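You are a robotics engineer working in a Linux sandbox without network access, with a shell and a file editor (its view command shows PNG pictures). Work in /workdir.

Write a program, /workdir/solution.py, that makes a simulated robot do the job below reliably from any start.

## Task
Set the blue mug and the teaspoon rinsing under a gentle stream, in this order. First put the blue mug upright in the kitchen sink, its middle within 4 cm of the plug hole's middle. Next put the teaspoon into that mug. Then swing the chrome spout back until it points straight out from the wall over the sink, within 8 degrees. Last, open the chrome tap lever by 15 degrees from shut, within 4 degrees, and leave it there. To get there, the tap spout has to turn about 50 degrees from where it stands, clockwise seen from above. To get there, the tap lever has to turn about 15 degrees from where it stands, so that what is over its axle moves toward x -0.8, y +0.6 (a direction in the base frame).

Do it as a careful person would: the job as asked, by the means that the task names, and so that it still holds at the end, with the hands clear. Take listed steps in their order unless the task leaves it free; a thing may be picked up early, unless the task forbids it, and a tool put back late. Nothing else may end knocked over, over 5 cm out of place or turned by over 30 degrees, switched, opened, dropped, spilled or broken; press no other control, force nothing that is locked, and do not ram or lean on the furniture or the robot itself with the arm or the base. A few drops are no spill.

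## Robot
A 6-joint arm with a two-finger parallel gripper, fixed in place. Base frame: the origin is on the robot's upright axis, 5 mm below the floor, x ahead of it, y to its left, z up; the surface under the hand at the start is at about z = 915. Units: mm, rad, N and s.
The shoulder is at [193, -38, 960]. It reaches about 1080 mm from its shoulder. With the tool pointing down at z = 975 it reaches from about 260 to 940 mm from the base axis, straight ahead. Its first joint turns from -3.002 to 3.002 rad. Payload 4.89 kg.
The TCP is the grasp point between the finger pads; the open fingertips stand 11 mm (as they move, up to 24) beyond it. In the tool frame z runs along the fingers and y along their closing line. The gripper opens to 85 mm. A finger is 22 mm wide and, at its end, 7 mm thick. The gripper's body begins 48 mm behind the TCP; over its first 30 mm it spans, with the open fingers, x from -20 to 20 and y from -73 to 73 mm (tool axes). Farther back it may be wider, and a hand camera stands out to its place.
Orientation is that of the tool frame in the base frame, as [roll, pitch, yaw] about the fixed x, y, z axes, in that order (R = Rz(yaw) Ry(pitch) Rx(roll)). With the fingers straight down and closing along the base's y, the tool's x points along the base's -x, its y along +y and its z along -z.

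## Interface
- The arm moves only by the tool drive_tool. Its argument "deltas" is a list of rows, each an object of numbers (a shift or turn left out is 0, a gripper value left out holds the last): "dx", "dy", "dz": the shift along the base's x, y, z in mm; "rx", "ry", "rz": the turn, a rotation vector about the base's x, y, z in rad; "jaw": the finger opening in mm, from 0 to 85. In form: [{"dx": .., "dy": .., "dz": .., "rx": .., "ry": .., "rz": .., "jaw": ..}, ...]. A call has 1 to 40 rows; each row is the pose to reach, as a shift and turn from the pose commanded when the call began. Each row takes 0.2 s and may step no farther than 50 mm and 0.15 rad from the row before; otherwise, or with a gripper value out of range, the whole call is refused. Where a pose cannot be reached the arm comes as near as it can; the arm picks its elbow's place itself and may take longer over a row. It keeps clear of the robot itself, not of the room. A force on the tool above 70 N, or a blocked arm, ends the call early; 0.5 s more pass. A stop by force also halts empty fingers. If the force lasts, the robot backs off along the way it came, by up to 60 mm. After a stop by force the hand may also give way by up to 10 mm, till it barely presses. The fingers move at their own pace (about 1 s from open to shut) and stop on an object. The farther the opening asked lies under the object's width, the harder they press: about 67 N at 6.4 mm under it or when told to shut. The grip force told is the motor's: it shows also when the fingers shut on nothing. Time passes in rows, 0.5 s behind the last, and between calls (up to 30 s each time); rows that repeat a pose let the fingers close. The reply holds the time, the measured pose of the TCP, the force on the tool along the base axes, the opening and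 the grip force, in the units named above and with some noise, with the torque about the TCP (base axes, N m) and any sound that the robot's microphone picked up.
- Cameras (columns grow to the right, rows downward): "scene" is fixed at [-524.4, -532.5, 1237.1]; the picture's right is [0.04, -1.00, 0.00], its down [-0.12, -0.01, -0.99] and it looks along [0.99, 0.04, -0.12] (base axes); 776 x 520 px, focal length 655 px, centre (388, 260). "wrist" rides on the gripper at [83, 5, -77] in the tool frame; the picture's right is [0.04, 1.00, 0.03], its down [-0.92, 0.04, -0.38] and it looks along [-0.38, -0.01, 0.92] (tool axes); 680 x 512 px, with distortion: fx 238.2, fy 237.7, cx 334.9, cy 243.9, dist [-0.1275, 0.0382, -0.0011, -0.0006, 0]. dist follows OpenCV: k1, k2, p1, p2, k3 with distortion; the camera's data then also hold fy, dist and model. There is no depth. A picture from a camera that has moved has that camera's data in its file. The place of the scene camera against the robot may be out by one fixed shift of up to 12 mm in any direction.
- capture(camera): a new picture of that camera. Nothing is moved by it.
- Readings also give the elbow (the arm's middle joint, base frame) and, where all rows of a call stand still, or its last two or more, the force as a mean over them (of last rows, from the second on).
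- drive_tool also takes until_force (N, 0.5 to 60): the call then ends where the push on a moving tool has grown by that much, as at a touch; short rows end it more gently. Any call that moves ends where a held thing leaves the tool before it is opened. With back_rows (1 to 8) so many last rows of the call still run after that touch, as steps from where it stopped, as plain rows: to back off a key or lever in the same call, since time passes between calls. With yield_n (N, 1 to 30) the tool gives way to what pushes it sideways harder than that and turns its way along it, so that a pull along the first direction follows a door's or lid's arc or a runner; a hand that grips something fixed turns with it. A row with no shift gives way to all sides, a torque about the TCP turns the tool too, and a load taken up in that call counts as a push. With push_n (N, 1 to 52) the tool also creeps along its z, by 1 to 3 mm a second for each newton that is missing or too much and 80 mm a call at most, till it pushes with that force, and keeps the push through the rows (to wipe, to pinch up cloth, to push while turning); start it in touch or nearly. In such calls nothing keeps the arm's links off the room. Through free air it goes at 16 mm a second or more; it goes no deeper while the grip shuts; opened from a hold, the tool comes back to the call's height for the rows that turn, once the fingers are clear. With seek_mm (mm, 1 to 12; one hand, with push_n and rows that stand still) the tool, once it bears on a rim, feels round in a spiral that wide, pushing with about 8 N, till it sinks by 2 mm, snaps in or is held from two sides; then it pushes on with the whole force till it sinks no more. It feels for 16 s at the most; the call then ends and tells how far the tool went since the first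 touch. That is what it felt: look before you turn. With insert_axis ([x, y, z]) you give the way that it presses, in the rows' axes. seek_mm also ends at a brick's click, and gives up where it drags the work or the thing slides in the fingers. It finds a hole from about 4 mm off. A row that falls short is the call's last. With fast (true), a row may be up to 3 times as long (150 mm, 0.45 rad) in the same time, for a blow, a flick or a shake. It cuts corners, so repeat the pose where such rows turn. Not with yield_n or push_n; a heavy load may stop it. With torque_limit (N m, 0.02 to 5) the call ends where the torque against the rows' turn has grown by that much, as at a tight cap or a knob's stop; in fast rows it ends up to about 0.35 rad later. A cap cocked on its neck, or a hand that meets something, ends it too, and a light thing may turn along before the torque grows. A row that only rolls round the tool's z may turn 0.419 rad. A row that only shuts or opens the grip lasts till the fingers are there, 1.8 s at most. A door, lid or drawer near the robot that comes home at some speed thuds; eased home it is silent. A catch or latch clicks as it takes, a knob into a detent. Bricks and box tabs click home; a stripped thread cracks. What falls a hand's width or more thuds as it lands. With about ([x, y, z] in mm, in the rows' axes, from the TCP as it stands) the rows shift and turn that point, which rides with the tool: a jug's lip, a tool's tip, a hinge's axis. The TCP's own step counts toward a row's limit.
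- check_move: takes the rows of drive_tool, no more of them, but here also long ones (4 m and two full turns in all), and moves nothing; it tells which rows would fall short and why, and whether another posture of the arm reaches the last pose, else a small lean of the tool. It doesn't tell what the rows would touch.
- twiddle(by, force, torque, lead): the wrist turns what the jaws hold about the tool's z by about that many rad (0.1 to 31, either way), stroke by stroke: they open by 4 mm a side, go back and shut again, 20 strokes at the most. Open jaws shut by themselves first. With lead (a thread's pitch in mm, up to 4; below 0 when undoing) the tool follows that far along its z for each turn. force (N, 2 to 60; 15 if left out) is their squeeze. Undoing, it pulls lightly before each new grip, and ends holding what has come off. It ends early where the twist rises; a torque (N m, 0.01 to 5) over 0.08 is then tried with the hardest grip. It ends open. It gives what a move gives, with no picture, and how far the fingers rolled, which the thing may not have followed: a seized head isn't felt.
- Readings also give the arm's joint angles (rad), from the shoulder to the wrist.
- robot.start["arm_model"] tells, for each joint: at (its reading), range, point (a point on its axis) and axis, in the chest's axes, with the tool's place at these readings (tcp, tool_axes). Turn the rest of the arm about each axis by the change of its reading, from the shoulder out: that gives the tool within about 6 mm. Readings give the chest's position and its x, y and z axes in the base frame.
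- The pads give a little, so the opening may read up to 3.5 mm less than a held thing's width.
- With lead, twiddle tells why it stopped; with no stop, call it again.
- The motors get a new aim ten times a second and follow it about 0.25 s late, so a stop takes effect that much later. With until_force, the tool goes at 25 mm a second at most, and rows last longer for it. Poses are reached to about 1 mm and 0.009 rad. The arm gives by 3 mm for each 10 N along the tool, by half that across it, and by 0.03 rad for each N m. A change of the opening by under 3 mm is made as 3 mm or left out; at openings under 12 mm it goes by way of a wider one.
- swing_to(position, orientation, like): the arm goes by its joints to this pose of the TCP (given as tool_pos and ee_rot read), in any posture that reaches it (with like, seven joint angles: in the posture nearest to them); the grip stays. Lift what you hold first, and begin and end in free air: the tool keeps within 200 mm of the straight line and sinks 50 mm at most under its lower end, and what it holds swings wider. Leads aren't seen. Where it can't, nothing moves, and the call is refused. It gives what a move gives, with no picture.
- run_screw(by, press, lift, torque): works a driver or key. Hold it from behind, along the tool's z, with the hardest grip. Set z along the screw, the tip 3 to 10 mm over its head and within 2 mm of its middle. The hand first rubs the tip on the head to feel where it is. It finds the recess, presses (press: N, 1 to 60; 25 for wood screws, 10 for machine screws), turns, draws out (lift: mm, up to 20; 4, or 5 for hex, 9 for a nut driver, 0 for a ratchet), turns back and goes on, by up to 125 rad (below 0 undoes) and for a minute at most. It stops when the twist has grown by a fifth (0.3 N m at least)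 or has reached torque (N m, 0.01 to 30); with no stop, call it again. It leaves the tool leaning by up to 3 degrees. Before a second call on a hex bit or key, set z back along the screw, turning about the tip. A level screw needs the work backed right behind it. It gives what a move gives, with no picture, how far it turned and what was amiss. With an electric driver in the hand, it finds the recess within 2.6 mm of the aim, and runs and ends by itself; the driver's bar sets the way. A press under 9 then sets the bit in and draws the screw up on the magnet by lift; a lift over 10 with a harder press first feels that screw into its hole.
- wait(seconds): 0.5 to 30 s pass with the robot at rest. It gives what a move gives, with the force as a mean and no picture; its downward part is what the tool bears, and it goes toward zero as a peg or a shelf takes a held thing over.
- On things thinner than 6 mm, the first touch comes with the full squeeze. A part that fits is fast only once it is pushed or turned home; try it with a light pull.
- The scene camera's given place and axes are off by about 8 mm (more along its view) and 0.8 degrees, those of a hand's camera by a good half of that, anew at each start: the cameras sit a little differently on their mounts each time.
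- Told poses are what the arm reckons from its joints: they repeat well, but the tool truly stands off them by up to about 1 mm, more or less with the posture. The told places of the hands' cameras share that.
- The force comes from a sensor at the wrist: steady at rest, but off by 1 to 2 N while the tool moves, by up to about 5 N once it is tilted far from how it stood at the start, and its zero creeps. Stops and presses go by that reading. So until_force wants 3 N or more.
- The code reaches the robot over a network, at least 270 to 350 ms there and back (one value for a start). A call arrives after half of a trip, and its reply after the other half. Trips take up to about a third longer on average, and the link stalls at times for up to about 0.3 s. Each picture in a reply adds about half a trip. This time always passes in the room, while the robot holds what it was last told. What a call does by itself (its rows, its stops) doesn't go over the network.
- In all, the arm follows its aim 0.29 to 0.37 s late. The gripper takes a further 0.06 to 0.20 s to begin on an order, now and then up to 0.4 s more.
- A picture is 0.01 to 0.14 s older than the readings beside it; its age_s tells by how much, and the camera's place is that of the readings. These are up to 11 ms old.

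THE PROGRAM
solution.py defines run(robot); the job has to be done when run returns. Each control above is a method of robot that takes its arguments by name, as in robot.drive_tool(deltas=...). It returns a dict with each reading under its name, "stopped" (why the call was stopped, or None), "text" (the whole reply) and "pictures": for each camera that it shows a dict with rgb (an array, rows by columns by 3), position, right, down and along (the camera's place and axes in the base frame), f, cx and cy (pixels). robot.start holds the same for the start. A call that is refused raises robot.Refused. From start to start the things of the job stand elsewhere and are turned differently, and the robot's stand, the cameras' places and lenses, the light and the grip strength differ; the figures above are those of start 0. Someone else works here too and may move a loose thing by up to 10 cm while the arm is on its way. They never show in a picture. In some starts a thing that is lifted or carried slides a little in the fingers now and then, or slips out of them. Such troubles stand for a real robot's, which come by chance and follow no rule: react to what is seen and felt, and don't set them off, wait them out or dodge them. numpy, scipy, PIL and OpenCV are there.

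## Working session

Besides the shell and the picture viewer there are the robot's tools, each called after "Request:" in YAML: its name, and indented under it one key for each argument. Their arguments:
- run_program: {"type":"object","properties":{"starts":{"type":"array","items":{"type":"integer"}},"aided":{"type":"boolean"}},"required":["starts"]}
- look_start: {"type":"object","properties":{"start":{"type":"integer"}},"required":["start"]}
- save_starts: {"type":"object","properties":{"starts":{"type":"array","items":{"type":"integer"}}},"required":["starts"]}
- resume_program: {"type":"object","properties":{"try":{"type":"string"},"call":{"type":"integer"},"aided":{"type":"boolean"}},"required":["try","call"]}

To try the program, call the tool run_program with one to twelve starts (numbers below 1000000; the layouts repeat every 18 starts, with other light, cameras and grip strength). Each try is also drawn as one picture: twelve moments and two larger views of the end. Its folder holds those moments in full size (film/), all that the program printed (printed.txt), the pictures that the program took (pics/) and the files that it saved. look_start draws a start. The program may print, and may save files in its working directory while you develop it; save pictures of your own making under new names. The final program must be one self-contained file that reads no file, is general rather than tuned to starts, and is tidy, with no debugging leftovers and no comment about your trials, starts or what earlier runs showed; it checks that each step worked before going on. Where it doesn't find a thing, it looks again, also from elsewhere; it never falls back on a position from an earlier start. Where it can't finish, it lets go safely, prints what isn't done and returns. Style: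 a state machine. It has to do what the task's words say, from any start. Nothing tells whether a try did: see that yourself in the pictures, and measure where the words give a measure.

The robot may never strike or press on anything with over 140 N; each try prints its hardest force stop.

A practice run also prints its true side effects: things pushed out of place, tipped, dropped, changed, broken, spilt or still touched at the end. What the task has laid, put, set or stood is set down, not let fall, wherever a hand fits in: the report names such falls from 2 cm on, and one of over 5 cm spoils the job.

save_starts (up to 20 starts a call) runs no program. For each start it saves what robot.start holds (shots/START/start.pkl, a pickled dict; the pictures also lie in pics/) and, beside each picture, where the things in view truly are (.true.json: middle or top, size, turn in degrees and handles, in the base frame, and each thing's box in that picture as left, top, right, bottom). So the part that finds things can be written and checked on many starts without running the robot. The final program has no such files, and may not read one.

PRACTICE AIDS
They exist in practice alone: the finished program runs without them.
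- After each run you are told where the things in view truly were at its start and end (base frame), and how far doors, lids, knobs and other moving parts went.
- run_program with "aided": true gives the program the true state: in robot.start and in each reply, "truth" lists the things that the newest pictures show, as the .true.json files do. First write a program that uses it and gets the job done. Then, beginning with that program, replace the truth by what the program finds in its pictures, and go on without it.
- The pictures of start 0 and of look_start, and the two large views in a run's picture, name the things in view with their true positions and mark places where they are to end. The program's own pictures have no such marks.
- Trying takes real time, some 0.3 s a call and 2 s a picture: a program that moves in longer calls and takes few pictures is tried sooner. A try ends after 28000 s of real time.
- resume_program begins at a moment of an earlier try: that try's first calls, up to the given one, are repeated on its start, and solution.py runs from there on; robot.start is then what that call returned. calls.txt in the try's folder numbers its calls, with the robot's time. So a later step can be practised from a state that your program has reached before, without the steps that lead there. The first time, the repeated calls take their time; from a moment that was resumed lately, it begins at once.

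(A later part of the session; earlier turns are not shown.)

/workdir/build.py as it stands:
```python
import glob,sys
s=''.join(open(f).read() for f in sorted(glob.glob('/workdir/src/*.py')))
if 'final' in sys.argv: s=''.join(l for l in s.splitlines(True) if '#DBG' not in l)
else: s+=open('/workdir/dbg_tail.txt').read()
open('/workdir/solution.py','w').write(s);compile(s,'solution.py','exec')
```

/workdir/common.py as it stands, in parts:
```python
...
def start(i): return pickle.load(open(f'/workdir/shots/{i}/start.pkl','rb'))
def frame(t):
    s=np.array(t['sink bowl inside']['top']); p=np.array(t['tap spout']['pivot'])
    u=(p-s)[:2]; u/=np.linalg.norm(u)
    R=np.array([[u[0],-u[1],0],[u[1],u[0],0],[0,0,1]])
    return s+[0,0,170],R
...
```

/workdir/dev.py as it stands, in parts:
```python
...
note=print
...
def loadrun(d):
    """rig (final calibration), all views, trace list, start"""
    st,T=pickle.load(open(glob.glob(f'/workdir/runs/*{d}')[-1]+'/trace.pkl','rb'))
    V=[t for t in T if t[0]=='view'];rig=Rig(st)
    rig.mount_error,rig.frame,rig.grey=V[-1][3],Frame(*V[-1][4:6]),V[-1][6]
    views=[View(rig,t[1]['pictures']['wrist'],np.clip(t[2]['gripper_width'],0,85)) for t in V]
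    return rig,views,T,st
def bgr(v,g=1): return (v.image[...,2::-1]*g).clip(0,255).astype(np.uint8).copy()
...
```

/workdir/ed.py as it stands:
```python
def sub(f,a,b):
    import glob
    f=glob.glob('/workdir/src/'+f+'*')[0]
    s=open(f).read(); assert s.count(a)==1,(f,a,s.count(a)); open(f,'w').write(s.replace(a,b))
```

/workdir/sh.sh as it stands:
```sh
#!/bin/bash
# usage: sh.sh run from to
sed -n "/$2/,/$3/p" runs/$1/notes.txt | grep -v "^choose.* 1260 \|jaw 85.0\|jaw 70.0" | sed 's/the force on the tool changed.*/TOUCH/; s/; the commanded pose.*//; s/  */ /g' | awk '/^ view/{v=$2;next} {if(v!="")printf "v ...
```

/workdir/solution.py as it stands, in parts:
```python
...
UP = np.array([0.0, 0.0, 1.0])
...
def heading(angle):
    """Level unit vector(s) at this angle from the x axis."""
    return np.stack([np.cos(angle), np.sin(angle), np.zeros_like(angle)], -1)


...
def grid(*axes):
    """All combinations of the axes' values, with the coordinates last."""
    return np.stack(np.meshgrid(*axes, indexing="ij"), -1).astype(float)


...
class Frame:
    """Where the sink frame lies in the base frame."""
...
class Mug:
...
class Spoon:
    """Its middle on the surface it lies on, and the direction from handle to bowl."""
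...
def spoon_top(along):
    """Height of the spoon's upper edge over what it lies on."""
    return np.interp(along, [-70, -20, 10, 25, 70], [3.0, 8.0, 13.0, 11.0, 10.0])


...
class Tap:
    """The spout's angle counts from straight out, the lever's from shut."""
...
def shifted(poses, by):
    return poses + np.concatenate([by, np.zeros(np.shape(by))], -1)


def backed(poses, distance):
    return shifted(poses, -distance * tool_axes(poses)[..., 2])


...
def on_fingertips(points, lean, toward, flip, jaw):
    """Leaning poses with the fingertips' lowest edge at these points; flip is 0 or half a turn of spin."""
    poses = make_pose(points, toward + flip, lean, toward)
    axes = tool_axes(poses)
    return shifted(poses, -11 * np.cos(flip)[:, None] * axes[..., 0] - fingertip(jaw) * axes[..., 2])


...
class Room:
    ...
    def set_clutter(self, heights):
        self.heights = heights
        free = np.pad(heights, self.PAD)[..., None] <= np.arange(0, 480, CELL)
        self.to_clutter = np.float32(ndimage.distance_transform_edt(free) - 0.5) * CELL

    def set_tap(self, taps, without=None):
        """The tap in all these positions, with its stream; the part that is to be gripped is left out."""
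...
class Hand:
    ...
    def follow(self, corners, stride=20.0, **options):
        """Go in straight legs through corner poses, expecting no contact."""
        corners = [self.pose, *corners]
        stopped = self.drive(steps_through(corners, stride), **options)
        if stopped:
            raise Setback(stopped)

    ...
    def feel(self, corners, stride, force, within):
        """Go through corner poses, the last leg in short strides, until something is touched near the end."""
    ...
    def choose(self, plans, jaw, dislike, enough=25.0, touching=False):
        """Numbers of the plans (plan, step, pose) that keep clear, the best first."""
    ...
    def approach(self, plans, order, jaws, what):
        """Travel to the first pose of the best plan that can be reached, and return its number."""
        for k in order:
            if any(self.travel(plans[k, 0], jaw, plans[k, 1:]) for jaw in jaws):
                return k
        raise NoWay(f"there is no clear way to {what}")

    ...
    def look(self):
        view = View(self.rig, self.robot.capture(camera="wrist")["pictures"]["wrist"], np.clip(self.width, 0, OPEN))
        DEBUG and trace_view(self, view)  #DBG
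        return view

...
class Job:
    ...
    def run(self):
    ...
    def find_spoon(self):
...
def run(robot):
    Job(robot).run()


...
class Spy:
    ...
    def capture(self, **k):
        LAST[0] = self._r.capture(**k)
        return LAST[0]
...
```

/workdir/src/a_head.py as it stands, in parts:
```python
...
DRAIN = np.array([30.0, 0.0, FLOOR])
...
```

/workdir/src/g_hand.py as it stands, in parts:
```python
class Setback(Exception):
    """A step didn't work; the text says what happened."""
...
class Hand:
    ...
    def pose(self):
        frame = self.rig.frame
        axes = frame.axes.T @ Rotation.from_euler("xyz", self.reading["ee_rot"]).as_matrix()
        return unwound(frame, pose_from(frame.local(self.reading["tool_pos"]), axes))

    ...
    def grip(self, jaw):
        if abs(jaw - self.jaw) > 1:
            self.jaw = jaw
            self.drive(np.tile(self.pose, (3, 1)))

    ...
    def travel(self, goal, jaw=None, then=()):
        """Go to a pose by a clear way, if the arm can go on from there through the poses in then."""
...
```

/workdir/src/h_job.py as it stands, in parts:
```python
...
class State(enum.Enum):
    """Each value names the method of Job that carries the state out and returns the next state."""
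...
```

```bash
cd /workdir && ./sh.sh 010_start185 "practice drop" "XXXX" | cut -c1-140 | head -70
```

```text
place_spoon: practice drop
v40  mv t 206.9 3 [ 59.19 172.27 70.29 0.44 0.43 -0.8 ] jaw 48.9 48.9 0.1 [0.5, 0.2, 0.3] 
STATE CHECK_SPOON
v42 Mug(foot=[ 30.3 0.17 -170. ] radius=38.17 height=90.53 handle=4.4 score=0.43)
v43 bottom 0.36
STATE FIND_SPOON
v45 close Spoon(middle=[ 113.19 146.27 -170. ] yaw=5.13 score=0.49) Spoon(middle=[ 110.3 152.96 -170. ] yaw=5.09 score=0.25)
STATE PICK_SPOON
choose 0 40 -35.048
STATE DRAG_SPOON
drag [-12.16 -68.94 0. ] 23.0
choose 7 432 14.491 14.491 [ 92.61 76.57 -83.31 0. -0.26 0. ]
 mv t 234.8 3 [102.82 115.91 -42.11 0.17 -0.25 -0.45] jaw 0.0 0.0 22.7 [-0.1, 0.5, -0.1] 
 mv t 245.3 35 [ 117.97 145.11 -141.81 -0. -0.26 0. ] jaw 0.0 0.0 23.3 [0.0, 0.1, 1.1] stopped in row 35: TOUCH
press [ 0.26 -0.4 -10.2 -0. 0. 0. ]
 mv t 249.6 16 [ 105.6 76.51 -142.01 -0. -0.26 0. ] jaw 0.0 0.0 20.6 [0.7, 1.8, 4.8] 
STATE FIND_SPOON
v47 close Spoon(middle=[ 96.14 88.02 -170. ] yaw=5.13 score=0.48) Spoon(middle=[ 94.69 90.57 -170. ] yaw=5.08 score=0.26)
STATE PICK_SPOON
choose 3 40 23.808 23.808 [ 85.03 116.01 -145.16 -0.16 -0.06 1.93]
v48 Spoon(middle=[ 97.28 86.37 -170. ] yaw=5.14 score=0.34)
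 mv t 272.1 3 [ 81.69 122.89 -86.01 -0.16 -0.06 1.94] jaw 30.0 30.0 0.1 [0.4, 0.0, 0.5] 
 mv t 277.5 30 [ 86.21 111.07 -145.51 -0.16 -0.07 2. ] jaw 30.0 30.0 0.0 [0.1, 0.2, 1.5] stopped in row 23: TOUCH
touch [ 0.27 -0.04 -0.35 0. 0. -0. ]
 mv t 278.9 1 [ 86.21 111.07 -144.31 -0.16 -0.07 2. ] jaw 30.0 30.0 0.1 [-0.1, 0.4, 0.7] 
 mv t 281.3 3 [ 86.21 111.07 -144.31 -0.16 -0.07 2. ] jaw 0.0 8.1 30.3 [-0.1, 0.4, 0.6] 
 mv t 283.7 7 [ 82.99 117.16 -86.01 -0.16 -0.07 2.01] jaw 0.0 8.1 30.3 [0.2, 0.5, -0.2] 
v49 STATE PLACE_SPOON
choose 13 72 10.551 10.184 [ 33.35 4.2 -70.23 0.88 -0.5 1.05]
 mv t 291.5 29 [ 41.08 15.78 140.09 0.87 -0.51 1.04] jaw 0.0 8.1 29.2 [-1.8, 1.1, 0.7] 
 mv t 293.6 5 [39.89 17.1 49.39 0.88 -0.51 1.04] jaw 0.0 8.1 29.9 [-1.8, 1.1, 1.3] 
v50  mv t 300.4 37 [ 33.55 4.24 -59.61 0.88 -0.5 1.05] jaw 0.0 8.1 29.7 [-1.6, 0.8, 2.3] stopped in row 28: TOUCH
spoon down [ 0.19 0.04 10.62 0.01 0.01 0.01]
 mv t 302.4 3 [ 33.45 4.24 -59.61 0.88 -0.5 1.05] jaw 30.0 29.7 0.0 [-1.6, 0.8, 1.6] 
STATE CHECK_SPOON
v52 Mug(foot=[ 30.15 0.51 -170. ] radius=38.02 height=92.46 handle=4.4 score=0.44)
v53 bottom 1.541
STATE CHECK_SPOUT
v56 Tap(foot=[235.26 -0.06 0.62] axle=[235. -59.5 52.5] spout=0.89 lever=0.0 score=0.44) 50.914
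STATE SWING_SPOUT
choose 6 42 32.693 25.132 [ 10.01 35.19 263.86 -0.8 -0.8 -0.79]
 mv t 340.1 3 [-53.95 -45.92 389.89 0.38 -0.9 1.98] jaw 60.0 60.3 0.0 [-2.5, 1.3, 1.3] 
 mv t 348.8 12 [ 115.28 -147.95 239.79 0.11 -1.13 0.1 ] jaw 60.0 60.3 0.1 [-3.0, 1.6, 0.9] 
 mv t 351.2 3 [ 116.1 -146.8 240.09 0.12 -1.13 0.1 ] jaw 19.0 22.5 17.5 [-1.0, 3.1, 2.1] 
 mv t 373.9 3 [ 45.01 -0.69 240.19 -0.8 -0.8 -0.79] jaw 60.0 60.0 0.0 [-1.8, 1.5, 0.4] 
STATE CHECK_SPOUT
v59 Tap(foot=[236.19 -0.57 1.51] axle=[235. -59.5 52.5] spout=-0.01 lever=0.0 score=0.38) -0.481
STATE CHECK_LEVER
v62 Tap(foot=[236.19 -0.57 1.51] axle=[235.27 -59.86 52.5 ] spout=-0.01 lever=0.01 score=0.24) 0.376
STATE TURN_LEVER
choose 26 42 21.776 21.776 [162.37 -81.85 158.75 0.36 -1.05 0.44]
 mv t 407.4 3 [215.55 120.68 196.59 -0.95 -0.56 0.53] jaw 30.0 29.7 0.0 [-1.5, 0.6, 0.1] 
 mv t 417.3 12 [230.54 -65.53 138.89 0.33 -0.81 0.39] jaw 30.0 29.7 0.0 [-2.0, 0.4, 1.9] 
 mv t 419.3 3 [230.83 -65.31 138.49 0.35 -0.8 0.38] jaw 0.0 12.0 30.1 [-3.6, 3.0, 1.7] 
 mv t 424.0 18 [214.21 -65.54 135.79 0.36 -1.05 0.44] jaw 0.0 13.5 29.6 [14.2, -2.7, 7.8] 
 mv t 425.6 3 [208.81 -65.81 134.89 0.36 -1.06 0.43] jaw 0.0 13.2 29.2 [16.8, -4.9, 8.8] 
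 mv t 428.0 3 [208.61 -65.72 134.79 0.36 -1.06 0.43] jaw 30.0 30.0 0.0 [-2.9, 1.2, 1.0] 
STATE CHECK_LEVER
v65 Tap(foot=[236.19 -0.57 1.51] axle=[234.32 -59.86 52.5 ] spout=-0.01 lever=0.24 score=0.38) 13.667
Done.
```

```bash
cd /workdir && cat > mkres.py <<'E'
"""usage: mkres.py RUN bodyfile -> solution.py that resumes with that run's calibration"""
import sys,subprocess,shutil
from dev import *
rig,views,T,st=loadrun(sys.argv[1])
m=[t for t in T if t[0]=='map'][-1]
shutil.copy('dbg_plain.txt','dbg_tail.txt');subprocess.run(['python3','build.py'])
import base64,zlib
blob=base64.b64encode(zlib.compress(pickle.dumps((rig.mount_error,rig.frame.origin,rig.frame.yaw,rig.grey,m[1],m[2])))).decode()
open('solution.py','a').write(f'''
import base64, zlib
def _run(robot):
    s = dict(robot.start); s["pictures"] = robot.capture(camera="wrist")["pictures"]; robot.start = s
    self = Job(robot); rig, hand, room = self.rig, self.hand, self.room
    rig.mount_error, o, y, rig.grey, H, self.footprints = pickle.loads(zlib.decompress(base64.b64decode("{blob}")))
    rig.frame = Frame(o, y); room.set_clutter(H)
    self.tap = Tap(spout=0.87); room.set_tap([self.tap])
'''+''.join('    '+l for l in open(sys.argv[2])))
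E
cat > /tmp/body.py <<'E'
self.mug = room.mug = Mug(np.array([29.5,0.6,-170]),38.4,93,4.47)
def find(at):
    self.spoon_hint = np.array(at, float); self.find_spoon(); return self.spoon
def drag(spoon, along, way, extra, top=None):
    leans, towards, flips = grid(np.radians([5, 15, 30]), np.radians(np.arange(0, 360, 20)), [0, np.pi]).reshape(-1, 3).T
    spots = spoon.middle + along * heading(spoon.yaw) + (top or spoon_top(along)) * UP + 0 * leans[:, None]
    presses = on_fingertips(spots, leans, towards, flips, 0.0)
    plans = hand.plans(backed(presses, 50), shifted(presses, 12 * UP), presses, shifted(presses, way / 2), shifted(presses, way), backed(shifted(presses, way), 50))
    order = hand.choose(plans, 0.0, 30 * leans, touching=True)
    plan = plans[hand.approach(plans, order, [0.0], "the teaspoon")]
    hand.feel([plan[1], shifted(plan[2], -14 * UP)], 1.0, 4, 26)
    note("press", hand.pose - plan[2]); hand.look()
    p = shifted(hand.pose, -extra * UP)
    hand.follow([p, p, shifted(p, way)], 5.0, until_force=25); hand.look()
    hand.follow(plan[-1:], 10.0)
s = Spoon(np.array([47.27,60.67,-170]),3.07)
drag(s, -60, np.array([-10,40.,0]), 3)
s = find(s.middle)
drag(s, 45, np.array([-30,40.,0]), 1, 3)
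s = find(s.middle)
drag(s, 8, np.array([0,40.,0]), 4)
s = find(s.middle)
E
python3 mkres.py 010_start196 /tmp/body.py
```

```text
(no output)
```

Request:
resume_program:
  try: "010_start196"
  call: 156

```text
start 196: the program ran to its end; ended at 307 s after 46 calls; force stops 0; side effects: none; picture: runs/011_start196/film.png
truly, at the start (base frame, mm): mug middle [631.0, 273.0, 962.0], turned -87.0 degrees; sink bowl inside top [662.0, -203.0, 744.0], turned -87.0 degrees; teaspoon middle [463.0, 106.0, 921.0], turned 147.0 degrees; tap spout middle [850.0, -251.0, 1187.0], turned to 50.0 degrees (shut 0.0, open 60.0); tap lever middle [900.0, -248.0, 986.0], turned to 0.0 degrees (shut 0.0, open 40.0)
truly, at the end (base frame, mm): mug middle [689.0, -218.0, 792.0], turned -99.0 degrees; sink bowl inside top [662.0, -203.0, 744.0], turned -87.0 degrees; teaspoon middle [686.0, -137.0, 752.0], turned -159.0 degrees; tap spout middle [850.0, -251.0, 1187.0], turned to 50.0 degrees (shut 0.0, open 60.0); tap lever middle [900.0, -248.0, 986.0], turned to 0.0 degrees (shut 0.0, open 40.0); plug middle [875.0, -11.0, 930.0], turned -87.0 degrees; kettle switch middle [683.0, 268.0, 952.0], turned to -0.0 degrees (shut 0.0, open 14.0); kettle middle [778.0, 298.0, 1028.0], turned -87.0 degrees; kettle base middle [776.0, 329.0, 926.0], turned -87.0 degrees
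truly, parts that move: tap spout turns from 0 (shut) to 60 (open) degrees: 50 at the start, 50 to 50 on the way, 50 at the end; tap lever turns from 0 (shut) to 40 (open) degrees: 0 at the start, 0 to 0 on the way, 0 at the end; kettle switch turns from 0 (shut) to 14 (open) degrees: -0 at the start, -0 to -0 on the way, -0 at the end; kettle lid turns from 0 (shut) to 82 (open) degrees: -0 at the start, -0 to -0 on the way, -0 at the end; toaster browning dial turns from 0 (shut) to 250 (open) degrees: 100 at the start, 100 to 100 on the way, 100 at the end; toaster lever slides from 0 (shut) to 76 (open) mm: -0 at the start, -0 to -0 on the way, -0 at the end; toaster cancel button slides from 0 (shut) to 2 (open) mm: -0 at the start, -0 to -0 on the way, -0 at the end
```

```bash
cd /workdir && ./sh.sh 011_start196 "." "XXXX" | cut -c1-140; python3 - <<'E'
from dev import *
rig,views,T,st=loadrun('011_start196')
ims=[cv2.resize(bgr(views[n])[130:400,180:500],None,fx=1.6,fy=1.6) for n in (0,4,8,1,5,9)]
cv2.imwrite('v/a.png',np.vstack([np.hstack(ims[:3]),np.hstack(ims[3:])]))
E
```

```text
choose 24 108 11.622 7.596 [ 93.64 93.46 -91.64 -0.06 0.07 0.7 ]
 mv t 225.6 3 [ 13.95 130.83 -32.36 0.17 -0.25 0.6 ] jaw 0.0 0.0 20.9 [-0.1, -1.1, 0.5] 
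 mv t 233.5 35 [ 99.56 50.54 -142.36 -0.05 0.07 0.7 ] jaw 0.0 0.0 24.1 [0.1, 0.4, 0.7] stopped in row 25: TOUCH
press [-0.74 -0.12 -0.91 0. -0. 0. ]
v0  mv t 237.1 11 [ 90.76 88.85 -142.76 -0.06 0.06 0.7 ] jaw 0.0 0.0 24.2 [1.3, -3.2, 5.0] 
v3 close Spoon(middle=[ 35.27 90.67 -170. ] yaw=3.14 score=0.48) Spoon(middle=[ 38.85 92.99 -170. ] yaw=3.14 score=0.32)
choose 39 108 19.124 17.718 [-33.88 137.06 -92.64 0.08 -0.04 1.05]
 mv t 253.3 3 [-24.8 102.22 -55.56 0.16 -0.24 2.17] jaw 0.0 0.0 25.0 [-0.5, -0.1, 1.2] 
 mv t 261.8 35 [ -1.95 100.62 -139.16 0.07 -0.05 1.05] jaw 0.0 0.0 24.8 [-0.1, 0.4, 1.3] stopped in row 20: TOUCH
press [-0.25 -0.22 3.29 -0. -0. -0. ]
v4  mv t 265.8 13 [ -31.9 140.64 -139.76 0.07 -0.05 1.05] jaw 0.0 0.0 24.8 [0.3, -0.4, 0.7] 
v7 close Spoon(middle=[ 26.85 116.99 -170. ] yaw=3.09 score=0.5) Spoon(middle=[ 21.14 117.44 -170. ] yaw=3.05 score=0.32)
choose 28 108 22.577 22.577 [ 6.7 152.71 -83.31 0.17 -0.2 0.7 ]
 mv t 280.3 3 [ 1.55 146.5 -44.26 0.17 -0.24 1.65] jaw 0.0 0.0 27.5 [-0.2, -0.5, 1.2] 
 mv t 288.9 35 [ 16.57 121.58 -131.16 0.17 -0.2 0.7 ] jaw 0.0 0.0 27.7 [-0.1, -0.3, 1.8] stopped in row 24: TOUCH
press [-0.05 0.55 0.45 -0. 0. 0. ]
v8  mv t 292.5 11 [ 16.86 161.62 -135.36 0.17 -0.2 0.7 ] jaw 0.0 0.0 27.6 [0.2, -0.3, 1.2] 
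v11 close Spoon(middle=[ 27.14 65.44 -170. ] yaw=3.46 score=0.49) Spoon(middle=[ 28.05 62.57 -170. ] yaw=3.46 score=0.27)
```

View /workdir/v/a.png

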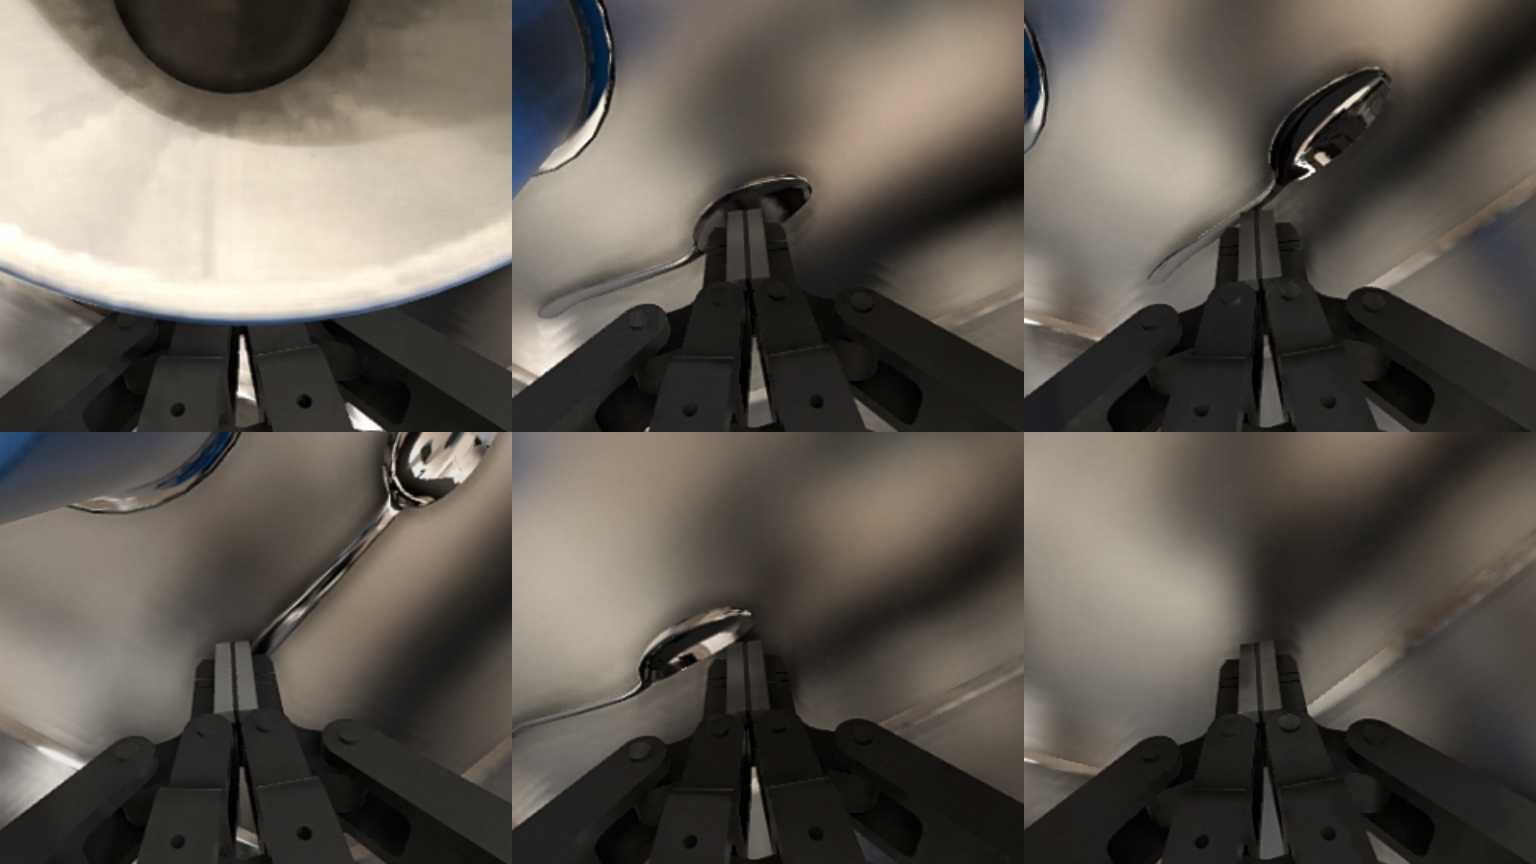

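```bash
cd /workdir && python3 - <<'E'
from ed import sub
sub('h','''                                             [0, np.pi], [-55, -25, 8]).reshape(-1, 4).T
        spots = spoon.middle + np.outer(alongs, heading(spoon.yaw)) + np.outer(spoon_top(alongs), UP)
''','''                                             [0, np.pi], [-60, -50, 45]).reshape(-1, 4).T
        spots = spoon.middle + np.outer(alongs, heading(spoon.yaw)) + 4 * UP
''')
sub('h','10 * leans + 0.1 * np.abs(alongs - 8)','20 * leans + 0.1 * alongs')
sub('h','pressing = shifted(hand.pose, -2 * UP)\n        hand.follow([pressing, shifted','pressing = shifted(hand.pose, -3 * UP)\n        hand.follow([pressing, pressing, shifted')
sub('h','''"""Slide a spoon that can't be gripped where it lies to a freer spot, under the shut fingertips."""''','''"""Slide a spoon that can't be gripped to a freer spot, with the shut fingertips on one of its broad ends."""''')
sub('h','if seen.score < 0.3 or np','if seen.score < 0.15 or np')
sub('h','lifted.score < 0.2:','lifted.score < 0.15:')
E
grep -h -B4 -A3 "^p[a-z]*_spoon:" runs/009_start188/notes.txt runs/009_start195/notes.txt | sed 's/  */ /g' | cut -c1-190
```

```text
touch [ 0.19 -0.2 0.87 -0. -0. 0. ]
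 mv t 200.6 1 [-200.43 443.12 27.25 -0.61 -0.03 1.62] jaw 30.0 30.1 0.1 [-0.9, -0.7, 0.5] 
 mv t 202.7 3 [-200.35 443.19 27.25 -0.61 -0.03 1.62] jaw 0.0 8.4 54.9 [-0.6, -0.5, 0.3] 
 mv t 204.8 7 [-201.54 465.38 76.95 -0.61 -0.03 1.61] jaw 0.0 0.0 44.3 [-0.9, -0.3, 0.0] stopped in row 7: the held thing left the tool; the commanded pose is now the measured one 
pick_spoon: stopped in row 7: the held thing left the tool; the commanded pose is now the measured one
 view 39 [-201.54 465.38 76.95 -0.61 -0.03 1.61]
 mv t 207.7 3 [-201.52 465.52 76.95 -0.61 -0.03 1.61] jaw 24.0 24.1 0.1 [-1.1, -0.6, -0.4] 
STATE FIND_SPOON
--
 view 43 [-199.96 490.68 77.75 -0.61 0. 1.57]
STATE PLACE_SPOON
choose 58 72 36.347 35.817 [ 30.65 -0.54 -53.51 0.69 -0.18 1.32]
 mv t 240.7 24 [-133.6 408.52 146.15 -0.47 0.03 1.35] jaw 0.0 0.0 44.2 [-1.0, -0.3, -0.3] stopped in row 6: the held thing left the tool; the commanded pose is now the measured one 
place_spoon: stopped in row 6: the held thing left the tool; the commanded pose is now the measured one
 view 44 [-133.6 408.52 146.15 -0.47 0.03 1.35]
 mv t 243.6 3 [-133.62 408.38 146.25 -0.47 0.02 1.35] jaw 24.0 24.1 0.0 [-0.9, 0.0, -0.4] 
STATE CHECK_SPOON
--
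touch [0.45 0.77 0.01 0. 0. 0. ]
 mv t 270.5 1 [-147.57 326.73 26.88 -0.2 -0.48 -0.4 ] jaw 30.0 29.7 0.0 [-0.8, -2.3, 1.3] 
 mv t 272.6 3 [-147.47 326.72 26.88 -0.2 -0.48 -0.4 ] jaw 0.0 8.5 36.9 [-1.0, -2.4, 1.3] 
 mv t 274.3 7 [-157.95 329.57 61.98 -0.2 -0.48 -0.4 ] jaw 0.0 0.0 29.8 [-1.0, -2.2, -0.2] stopped in row 5: the held thing left the tool; the commanded pose is now the measured one 
pick_spoon: stopped in row 5: the held thing left the tool; the commanded pose is now the measured one
 view 56 [-157.95 329.57 61.98 -0.2 -0.48 -0.4 ]
 mv t 277.1 3 [-157.95 329.57 61.98 -0.2 -0.48 -0.4 ] jaw 24.0 23.9 0.0 [-0.9, -2.1, -0.1] 
STATE FIND_SPOON
```

```bash
cd /workdir && cat > dbg_hooks.txt <<'E'
# practice of the recoveries: misplace the mug once, lose the spoon over the sink once
_pm, _ps = Job.place_mug, Job.place_spoon
def _rng(self): return np.random.default_rng(int(self.robot.start["pictures"]["wrist"]["rgb"].sum()) % 100000)
def pm(self):
    r = _rng(self)
    if self.visits[State.PLACE_MUG] > 1 or r.uniform() > 0.4: return _pm(self)
    off = 60 * heading(r.uniform(0, 6.3)); DRAIN[:] += off
    try: return _pm(self)
    finally: DRAIN[:] -= off
def ps(self):
    if self.visits[State.PLACE_SPOON] > 1: return _ps(self)
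    r = _rng(self); h = self.hand
    for _ in range(20):
        if h.travel(np.r_[r.uniform(-120, 100), r.uniform(100, 280), 70, h.pose[3:]]): break
    h.grip(25.0); h.load = None
    raise Setback("practice drop")
Job.place_mug, Job.place_spoon = pm, ps
E
cat dbg_plain.txt dbg_hooks.txt > dbg_tail.txt && python3 build.py
```

```text
(no output)
```

Request:
run_program:
  starts: [184,180,183,187,190,192]

```text
start 184: the program ran to its end; ended at 790 s after 576 calls; force stops 0; side effects: none; picture: runs/012_start184/film.png
truly, at the start (base frame, mm): mug middle [585.0, 184.0, 967.0], turned -96.0 degrees; sink bowl inside top [588.0, -286.0, 749.0], turned -96.0 degrees; teaspoon middle [722.0, 84.0, 926.0], turned 7.0 degrees; tap spout middle [765.0, -366.0, 1191.0], turned to 50.0 degrees (shut 0.0, open 60.0); tap lever middle [815.0, -372.0, 991.0], turned to 0.0 degrees (shut 0.0, open 40.0)
truly, at the end (base frame, mm): mug middle [622.0, -316.0, 797.0], turned -87.0 degrees; sink bowl inside top [588.0, -286.0, 749.0], turned -96.0 degrees; teaspoon middle [629.0, -293.0, 814.0], turned -143.0 degrees; tap spout middle [744.0, -304.0, 1191.0], turned to 0.1 degrees (shut 0.0, open 60.0); tap lever middle [811.0, -371.0, 991.0], turned to 12.8 degrees (shut 0.0, open 40.0); noodle cup middle [443.0, 83.0, 967.0], turned -56.0 degrees
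truly, parts that move: tap spout turns from 0 (shut) to 60 (open) degrees: 50 at the start, 0.1 to 50.4 on the way, 0.1 at the end; tap lever turns from 0 (shut) to 40 (open) degrees: 0 at the start, 0 to 12.8 on the way, 12.8 at the end; kettle lid turns from 0 (shut) to 82 (open) degrees: -0 at the start, -0 to -0 on the way, -0 at the end; kettle switch turns from 0 (shut) to 14 (open) degrees: 0 at the start, 0 to 0 on the way, 0 at the end; toaster browning dial turns from 0 (shut) to 250 (open) degrees: 100 at the start, 100 to 100 on the way, 100 at the end; toaster lever slides from 0 (shut) to 76 (open) mm: -0 at the start, -0 to -0 on the way, -0 at the end; toaster cancel button slides from 0 (shut) to 2 (open) mm: -0 at the start, -0 to -0 on the way, -0 at the end; left counter sink cupboard door turns from 0 (shut) to 94 (open) degrees: 0 at the start, 0 to 0 on the way, 0 at the end
pick_spoon: the fingers shut to 0.0 mm
place_spoon: practice drop
pick_spoon: stopped in row 4: the held thing left the tool; the commanded pose is now the measured one
Done.

start 180: the program ran to its end; ended at 619 s after 418 calls; force stops 0; side effects: none; picture: runs/012_start180/film.png
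truly, at the start (base frame, mm): mug middle [688.0, -16.0, 962.0], turned 26.0 degrees; sink bowl inside top [336.0, -547.0, 745.0], turned -131.0 degrees; teaspoon middle [472.0, -181.0, 922.0], turned 24.0 degrees; tap spout middle [438.0, -713.0, 1187.0], turned to 50.0 degrees (shut 0.0, open 60.0); tap lever middle [476.0, -745.0, 987.0], turned to 0.0 degrees (shut 0.0, open 40.0); cereal bowl middle [-144.0, -757.0, 949.0], turned -157.0 degrees
truly, at the end (base frame, mm): mug middle [377.0, -571.0, 792.0], turned -14.0 degrees; sink bowl inside top [336.0, -547.0, 745.0], turned -131.0 degrees; teaspoon middle [380.0, -563.0, 815.0], turned -175.0 degrees; tap spout middle [456.0, -649.0, 1187.0], turned to -0.4 degrees (shut 0.0, open 60.0); tap lever middle [472.0, -742.0, 986.0], turned to 15.0 degrees (shut 0.0, open 40.0); energy drink can middle [391.0, -94.0, 976.0], turned 138.0 degrees
truly, parts that move: tap spout turns from 0 (shut) to 60 (open) degrees: 50 at the start, -0.4 to 50 on the way, -0.4 at the end; tap lever turns from 0 (shut) to 40 (open) degrees: 0 at the start, 0 to 15 on the way, 15 at the end; kettle lid turns from 0 (shut) to 82 (open) degrees: -0 at the start, -0 to -0 on the way, -0 at the end; kettle switch turns from 0 (shut) to 14 (open) degrees: 0 at the start, 0 to 0 on the way, 0 at the end; toaster browning dial turns from 0 (shut) to 250 (open) degrees: 100 at the start, 100 to 100 on the way, 100 at the end; toaster cancel button slides from 0 (shut) to 2 (open) mm: -0 at the start, -0 to -0 on the way, -0 at the end; toaster lever slides from 0 (shut) to 76 (open) mm: -0 at the start, -0 to -0 on the way, -0 at the end; left counter sink cupboard door turns from 0 (shut) to 94 (open) degrees: 0 at the start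, 0 to 0 on the way, 0 at the end
pick_mug: the mug is no longer there
pick_spoon: the fingers shut to 0.0 mm
pick_spoon: the fingers shut to 0.0 mm
place_spoon: practice drop
Done.

start 183: the program ran to its end; ended at 466 s after 313 calls; force stops 0; side effects: none; picture: runs/012_start183/film.png
truly, at the start (base frame, mm): mug middle [374.0, 411.0, 957.0], turned 132.0 degrees; sink bowl inside top [708.0, 243.0, 740.0], turned -50.0 degrees; teaspoon middle [513.0, 527.0, 917.0], turned 143.0 degrees; tap spout middle [888.0, 315.0, 1182.0], turned to 50.0 degrees (shut 0.0, open 60.0); tap lever middle [927.0, 347.0, 982.0], turned to 0.0 degrees (shut 0.0, open 40.0)
truly, at the end (base frame, mm): mug middle [730.0, 280.0, 787.0], turned 100.0 degrees; sink bowl inside top [708.0, 243.0, 740.0], turned -50.0 degrees; teaspoon middle [729.0, 284.0, 810.0], turned -80.0 degrees; tap spout middle [829.0, 343.0, 1182.0], turned to 0.1 degrees (shut 0.0, open 60.0); tap lever middle [923.0, 344.0, 981.0], turned to 14.7 degrees (shut 0.0, open 40.0)
truly, parts that move: tap spout turns from 0 (shut) to 60 (open) degrees: 50 at the start, 0.1 to 50.3 on the way, 0.1 at the end; tap lever turns from 0 (shut) to 40 (open) degrees: 0 at the start, 0 to 14.7 on the way, 14.7 at the end; kettle switch turns from 0 (shut) to 14 (open) degrees: 0 at the start, 0 to 0 on the way, 0 at the end; kettle lid turns from 0 (shut) to 82 (open) degrees: -0 at the start, -0 to -0 on the way, -0 at the end; toaster browning dial turns from 0 (shut) to 250 (open) degrees: 100 at the start, 100 to 100 on the way, 100 at the end; toaster lever slides from 0 (shut) to 76 (open) mm: -0 at the start, -0 to -0 on the way, -0 at the end; toaster cancel button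 slides from 0 (shut) to 2 (open) mm: -0 at the start, -0 to -0 on the way, -0 at the end
place_spoon: practice drop
Done.

start 187: the program ran to its end; ended at 545 s after 387 calls; force stops 0; side effects: none; picture: runs/012_start187/film.png
truly, at the start (base frame, mm): mug middle [653.0, 325.0, 951.0], turned 76.0 degrees; sink bowl inside top [661.0, -271.0, 734.0], turned -92.0 degrees; teaspoon middle [570.0, 73.0, 911.0], turned 43.0 degrees; tap spout middle [843.0, -337.0, 1176.0], turned to 50.0 degrees (shut 0.0, open 60.0); tap lever middle [893.0, -339.0, 976.0], turned to 0.0 degrees (shut 0.0, open 40.0)
truly, at the end (base frame, mm): mug middle [695.0, -254.0, 781.0], turned 75.0 degrees; sink bowl inside top [661.0, -271.0, 734.0], turned -92.0 degrees; teaspoon middle [702.0, -250.0, 805.0], turned -122.0 degrees; tap spout middle [818.0, -277.0, 1176.0], turned to 0.4 degrees (shut 0.0, open 60.0); tap lever middle [888.0, -339.0, 975.0], turned to 14.8 degrees (shut 0.0, open 40.0)
truly, parts that move: tap spout turns from 0 (shut) to 60 (open) degrees: 50 at the start, 0.4 to 50.1 on the way, 0.4 at the end; tap lever turns from 0 (shut) to 40 (open) degrees: 0 at the start, 0 to 14.8 on the way, 14.8 at the end; kettle switch turns from 0 (shut) to 14 (open) degrees: 0 at the start, 0 to 0 on the way, 0 at the end; kettle lid turns from 0 (shut) to 82 (open) degrees: -0 at the start, -0 to -0 on the way, -0 at the end; toaster browning dial turns from 0 (shut) to 250 (open) degrees: 100 at the start, 100 to 100 on the way, 100 at the end; toaster lever slides from 0 (shut) to 76 (open) mm: -0 at the start, -0 to -0 on the way, -0 at the end; toaster cancel button slides from 0 (shut) to 2 (open) mm: -0 at the start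, -0 to -0 on the way, -0 at the end
pick_mug: the mug is no longer there
place_spoon: practice drop
Done.

start 190: the program ran to its end; ended at 557 s after 379 calls; force stops 0; side effects: none; picture: runs/012_start190/film.png
truly, at the start (base frame, mm): mug middle [641.0, 332.0, 963.0], turned -3.0 degrees; sink bowl inside top [720.0, -199.0, 745.0], turned -85.0 degrees; teaspoon middle [689.0, 135.0, 923.0], turned -69.0 degrees; tap spout middle [910.0, -241.0, 1188.0], turned to 50.0 degrees (shut 0.0, open 60.0); tap lever middle [960.0, -237.0, 987.0], turned to 0.0 degrees (shut 0.0, open 40.0); lid middle [515.0, 126.0, 1164.0], turned -153.0 degrees; fabric softener middle [515.0, 126.0, 1047.0], turned -153.0 degrees; mug middle [465.0, 457.0, 963.0], turned -35.0 degrees
truly, at the end (base frame, mm): mug middle [767.0, -198.0, 793.0], turned -5.0 degrees; sink bowl inside top [720.0, -199.0, 745.0], turned -85.0 degrees; teaspoon middle [761.0, -184.0, 814.0], turned -127.0 degrees; tap spout middle [877.0, -184.0, 1188.0], turned to -0.3 degrees (shut 0.0, open 60.0); tap lever middle [955.0, -237.0, 987.0], turned to 13.9 degrees (shut 0.0, open 40.0); lid middle [515.0, 126.0, 1164.0], turned -153.0 degrees; fabric softener middle [515.0, 126.0, 1047.0], turned -153.0 degrees
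truly, parts that move: tap spout turns from 0 (shut) to 60 (open) degrees: 50 at the start, -0.3 to 50.4 on the way, -0.3 at the end; tap lever turns from 0 (shut) to 40 (open) degrees: 0 at the start, 0 to 13.9 on the way, 13.9 at the end; kettle lid turns from 0 (shut) to 82 (open) degrees: -0 at the start, -0 to -0 on the way, -0 at the end; kettle switch turns from 0 (shut) to 14 (open) degrees: 0 at the start, 0 to 0 on the way, 0 at the end; toaster browning dial turns from 0 (shut) to 250 (open) degrees: 100 at the start, 100 to 100 on the way, 100 at the end; toaster lever slides from 0 (shut) to 76 (open) mm: -0 at the start, -0 to -0 on the way, -0 at the end; toaster cancel button slides from 0 (shut) to 2 (open) mm: -0 at the start, -0 to -0 on the way, -0 at the end
place_spoon: practice drop
Done.

start 192: the program ran to its end; ended at 664 s after 458 calls; force stops 0; side effects: none; picture: runs/012_start192/film.png
truly, at the start (base frame, mm): mug middle [658.0, 256.0, 962.0], turned 10.0 degrees; sink bowl inside top [679.0, -224.0, 745.0], turned -92.0 degrees; teaspoon middle [447.0, 201.0, 922.0], turned -177.0 degrees; tap spout middle [862.0, -290.0, 1187.0], turned to 50.0 degrees (shut 0.0, open 60.0); tap lever middle [912.0, -292.0, 987.0], turned to 0.0 degrees (shut 0.0, open 40.0)
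truly, at the end (base frame, mm): mug middle [729.0, -223.0, 792.0], turned 10.0 degrees; sink bowl inside top [679.0, -224.0, 745.0], turned -92.0 degrees; teaspoon middle [613.0, -186.0, 752.0], turned 117.0 degrees; tap spout middle [862.0, -290.0, 1187.0], turned to 50.0 degrees (shut 0.0, open 60.0); tap lever middle [912.0, -292.0, 987.0], turned to 0.0 degrees (shut 0.0, open 40.0); energy drink can middle [748.0, 123.0, 976.0], turned 158.0 degrees
truly, parts that move: tap spout turns from 0 (shut) to 60 (open) degrees: 50 at the start, 50 to 50 on the way, 50 at the end; tap lever turns from 0 (shut) to 40 (open) degrees: 0 at the start, 0 to 0 on the way, 0 at the end; kettle switch turns from 0 (shut) to 14 (open) degrees: -0 at the start, -0 to -0 on the way, -0 at the end; kettle lid turns from 0 (shut) to 82 (open) degrees: -0 at the start, -0 to -0 on the way, -0 at the end; toaster browning dial turns from 0 (shut) to 250 (open) degrees: 100 at the start, 100 to 100 on the way, 100 at the end; toaster lever slides from 0 (shut) to 76 (open) mm: -0 at the start, -0 to -0 on the way, -0 at the end; third spray bottle trigger turns from 0 (shut) to 20 (open) degrees: -0 at the start, -0 to -0 on the way, -0 at the end; toaster cancel button slides from 0 (shut) to 2 (open) mm: -0 at the start, -0 to -0 on the way, -0 at the end
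place_spoon: practice drop
pick_spoon: the teaspoon is no longer there
pick_spoon: the teaspoon is no longer there
pick_spoon: the teaspoon is no longer there
pick_spoon: the teaspoon is no longer there
pick_spoon: the teaspoon is no longer there
Not done: the teaspoon into the mug; the spout straight out; the lever open.
```

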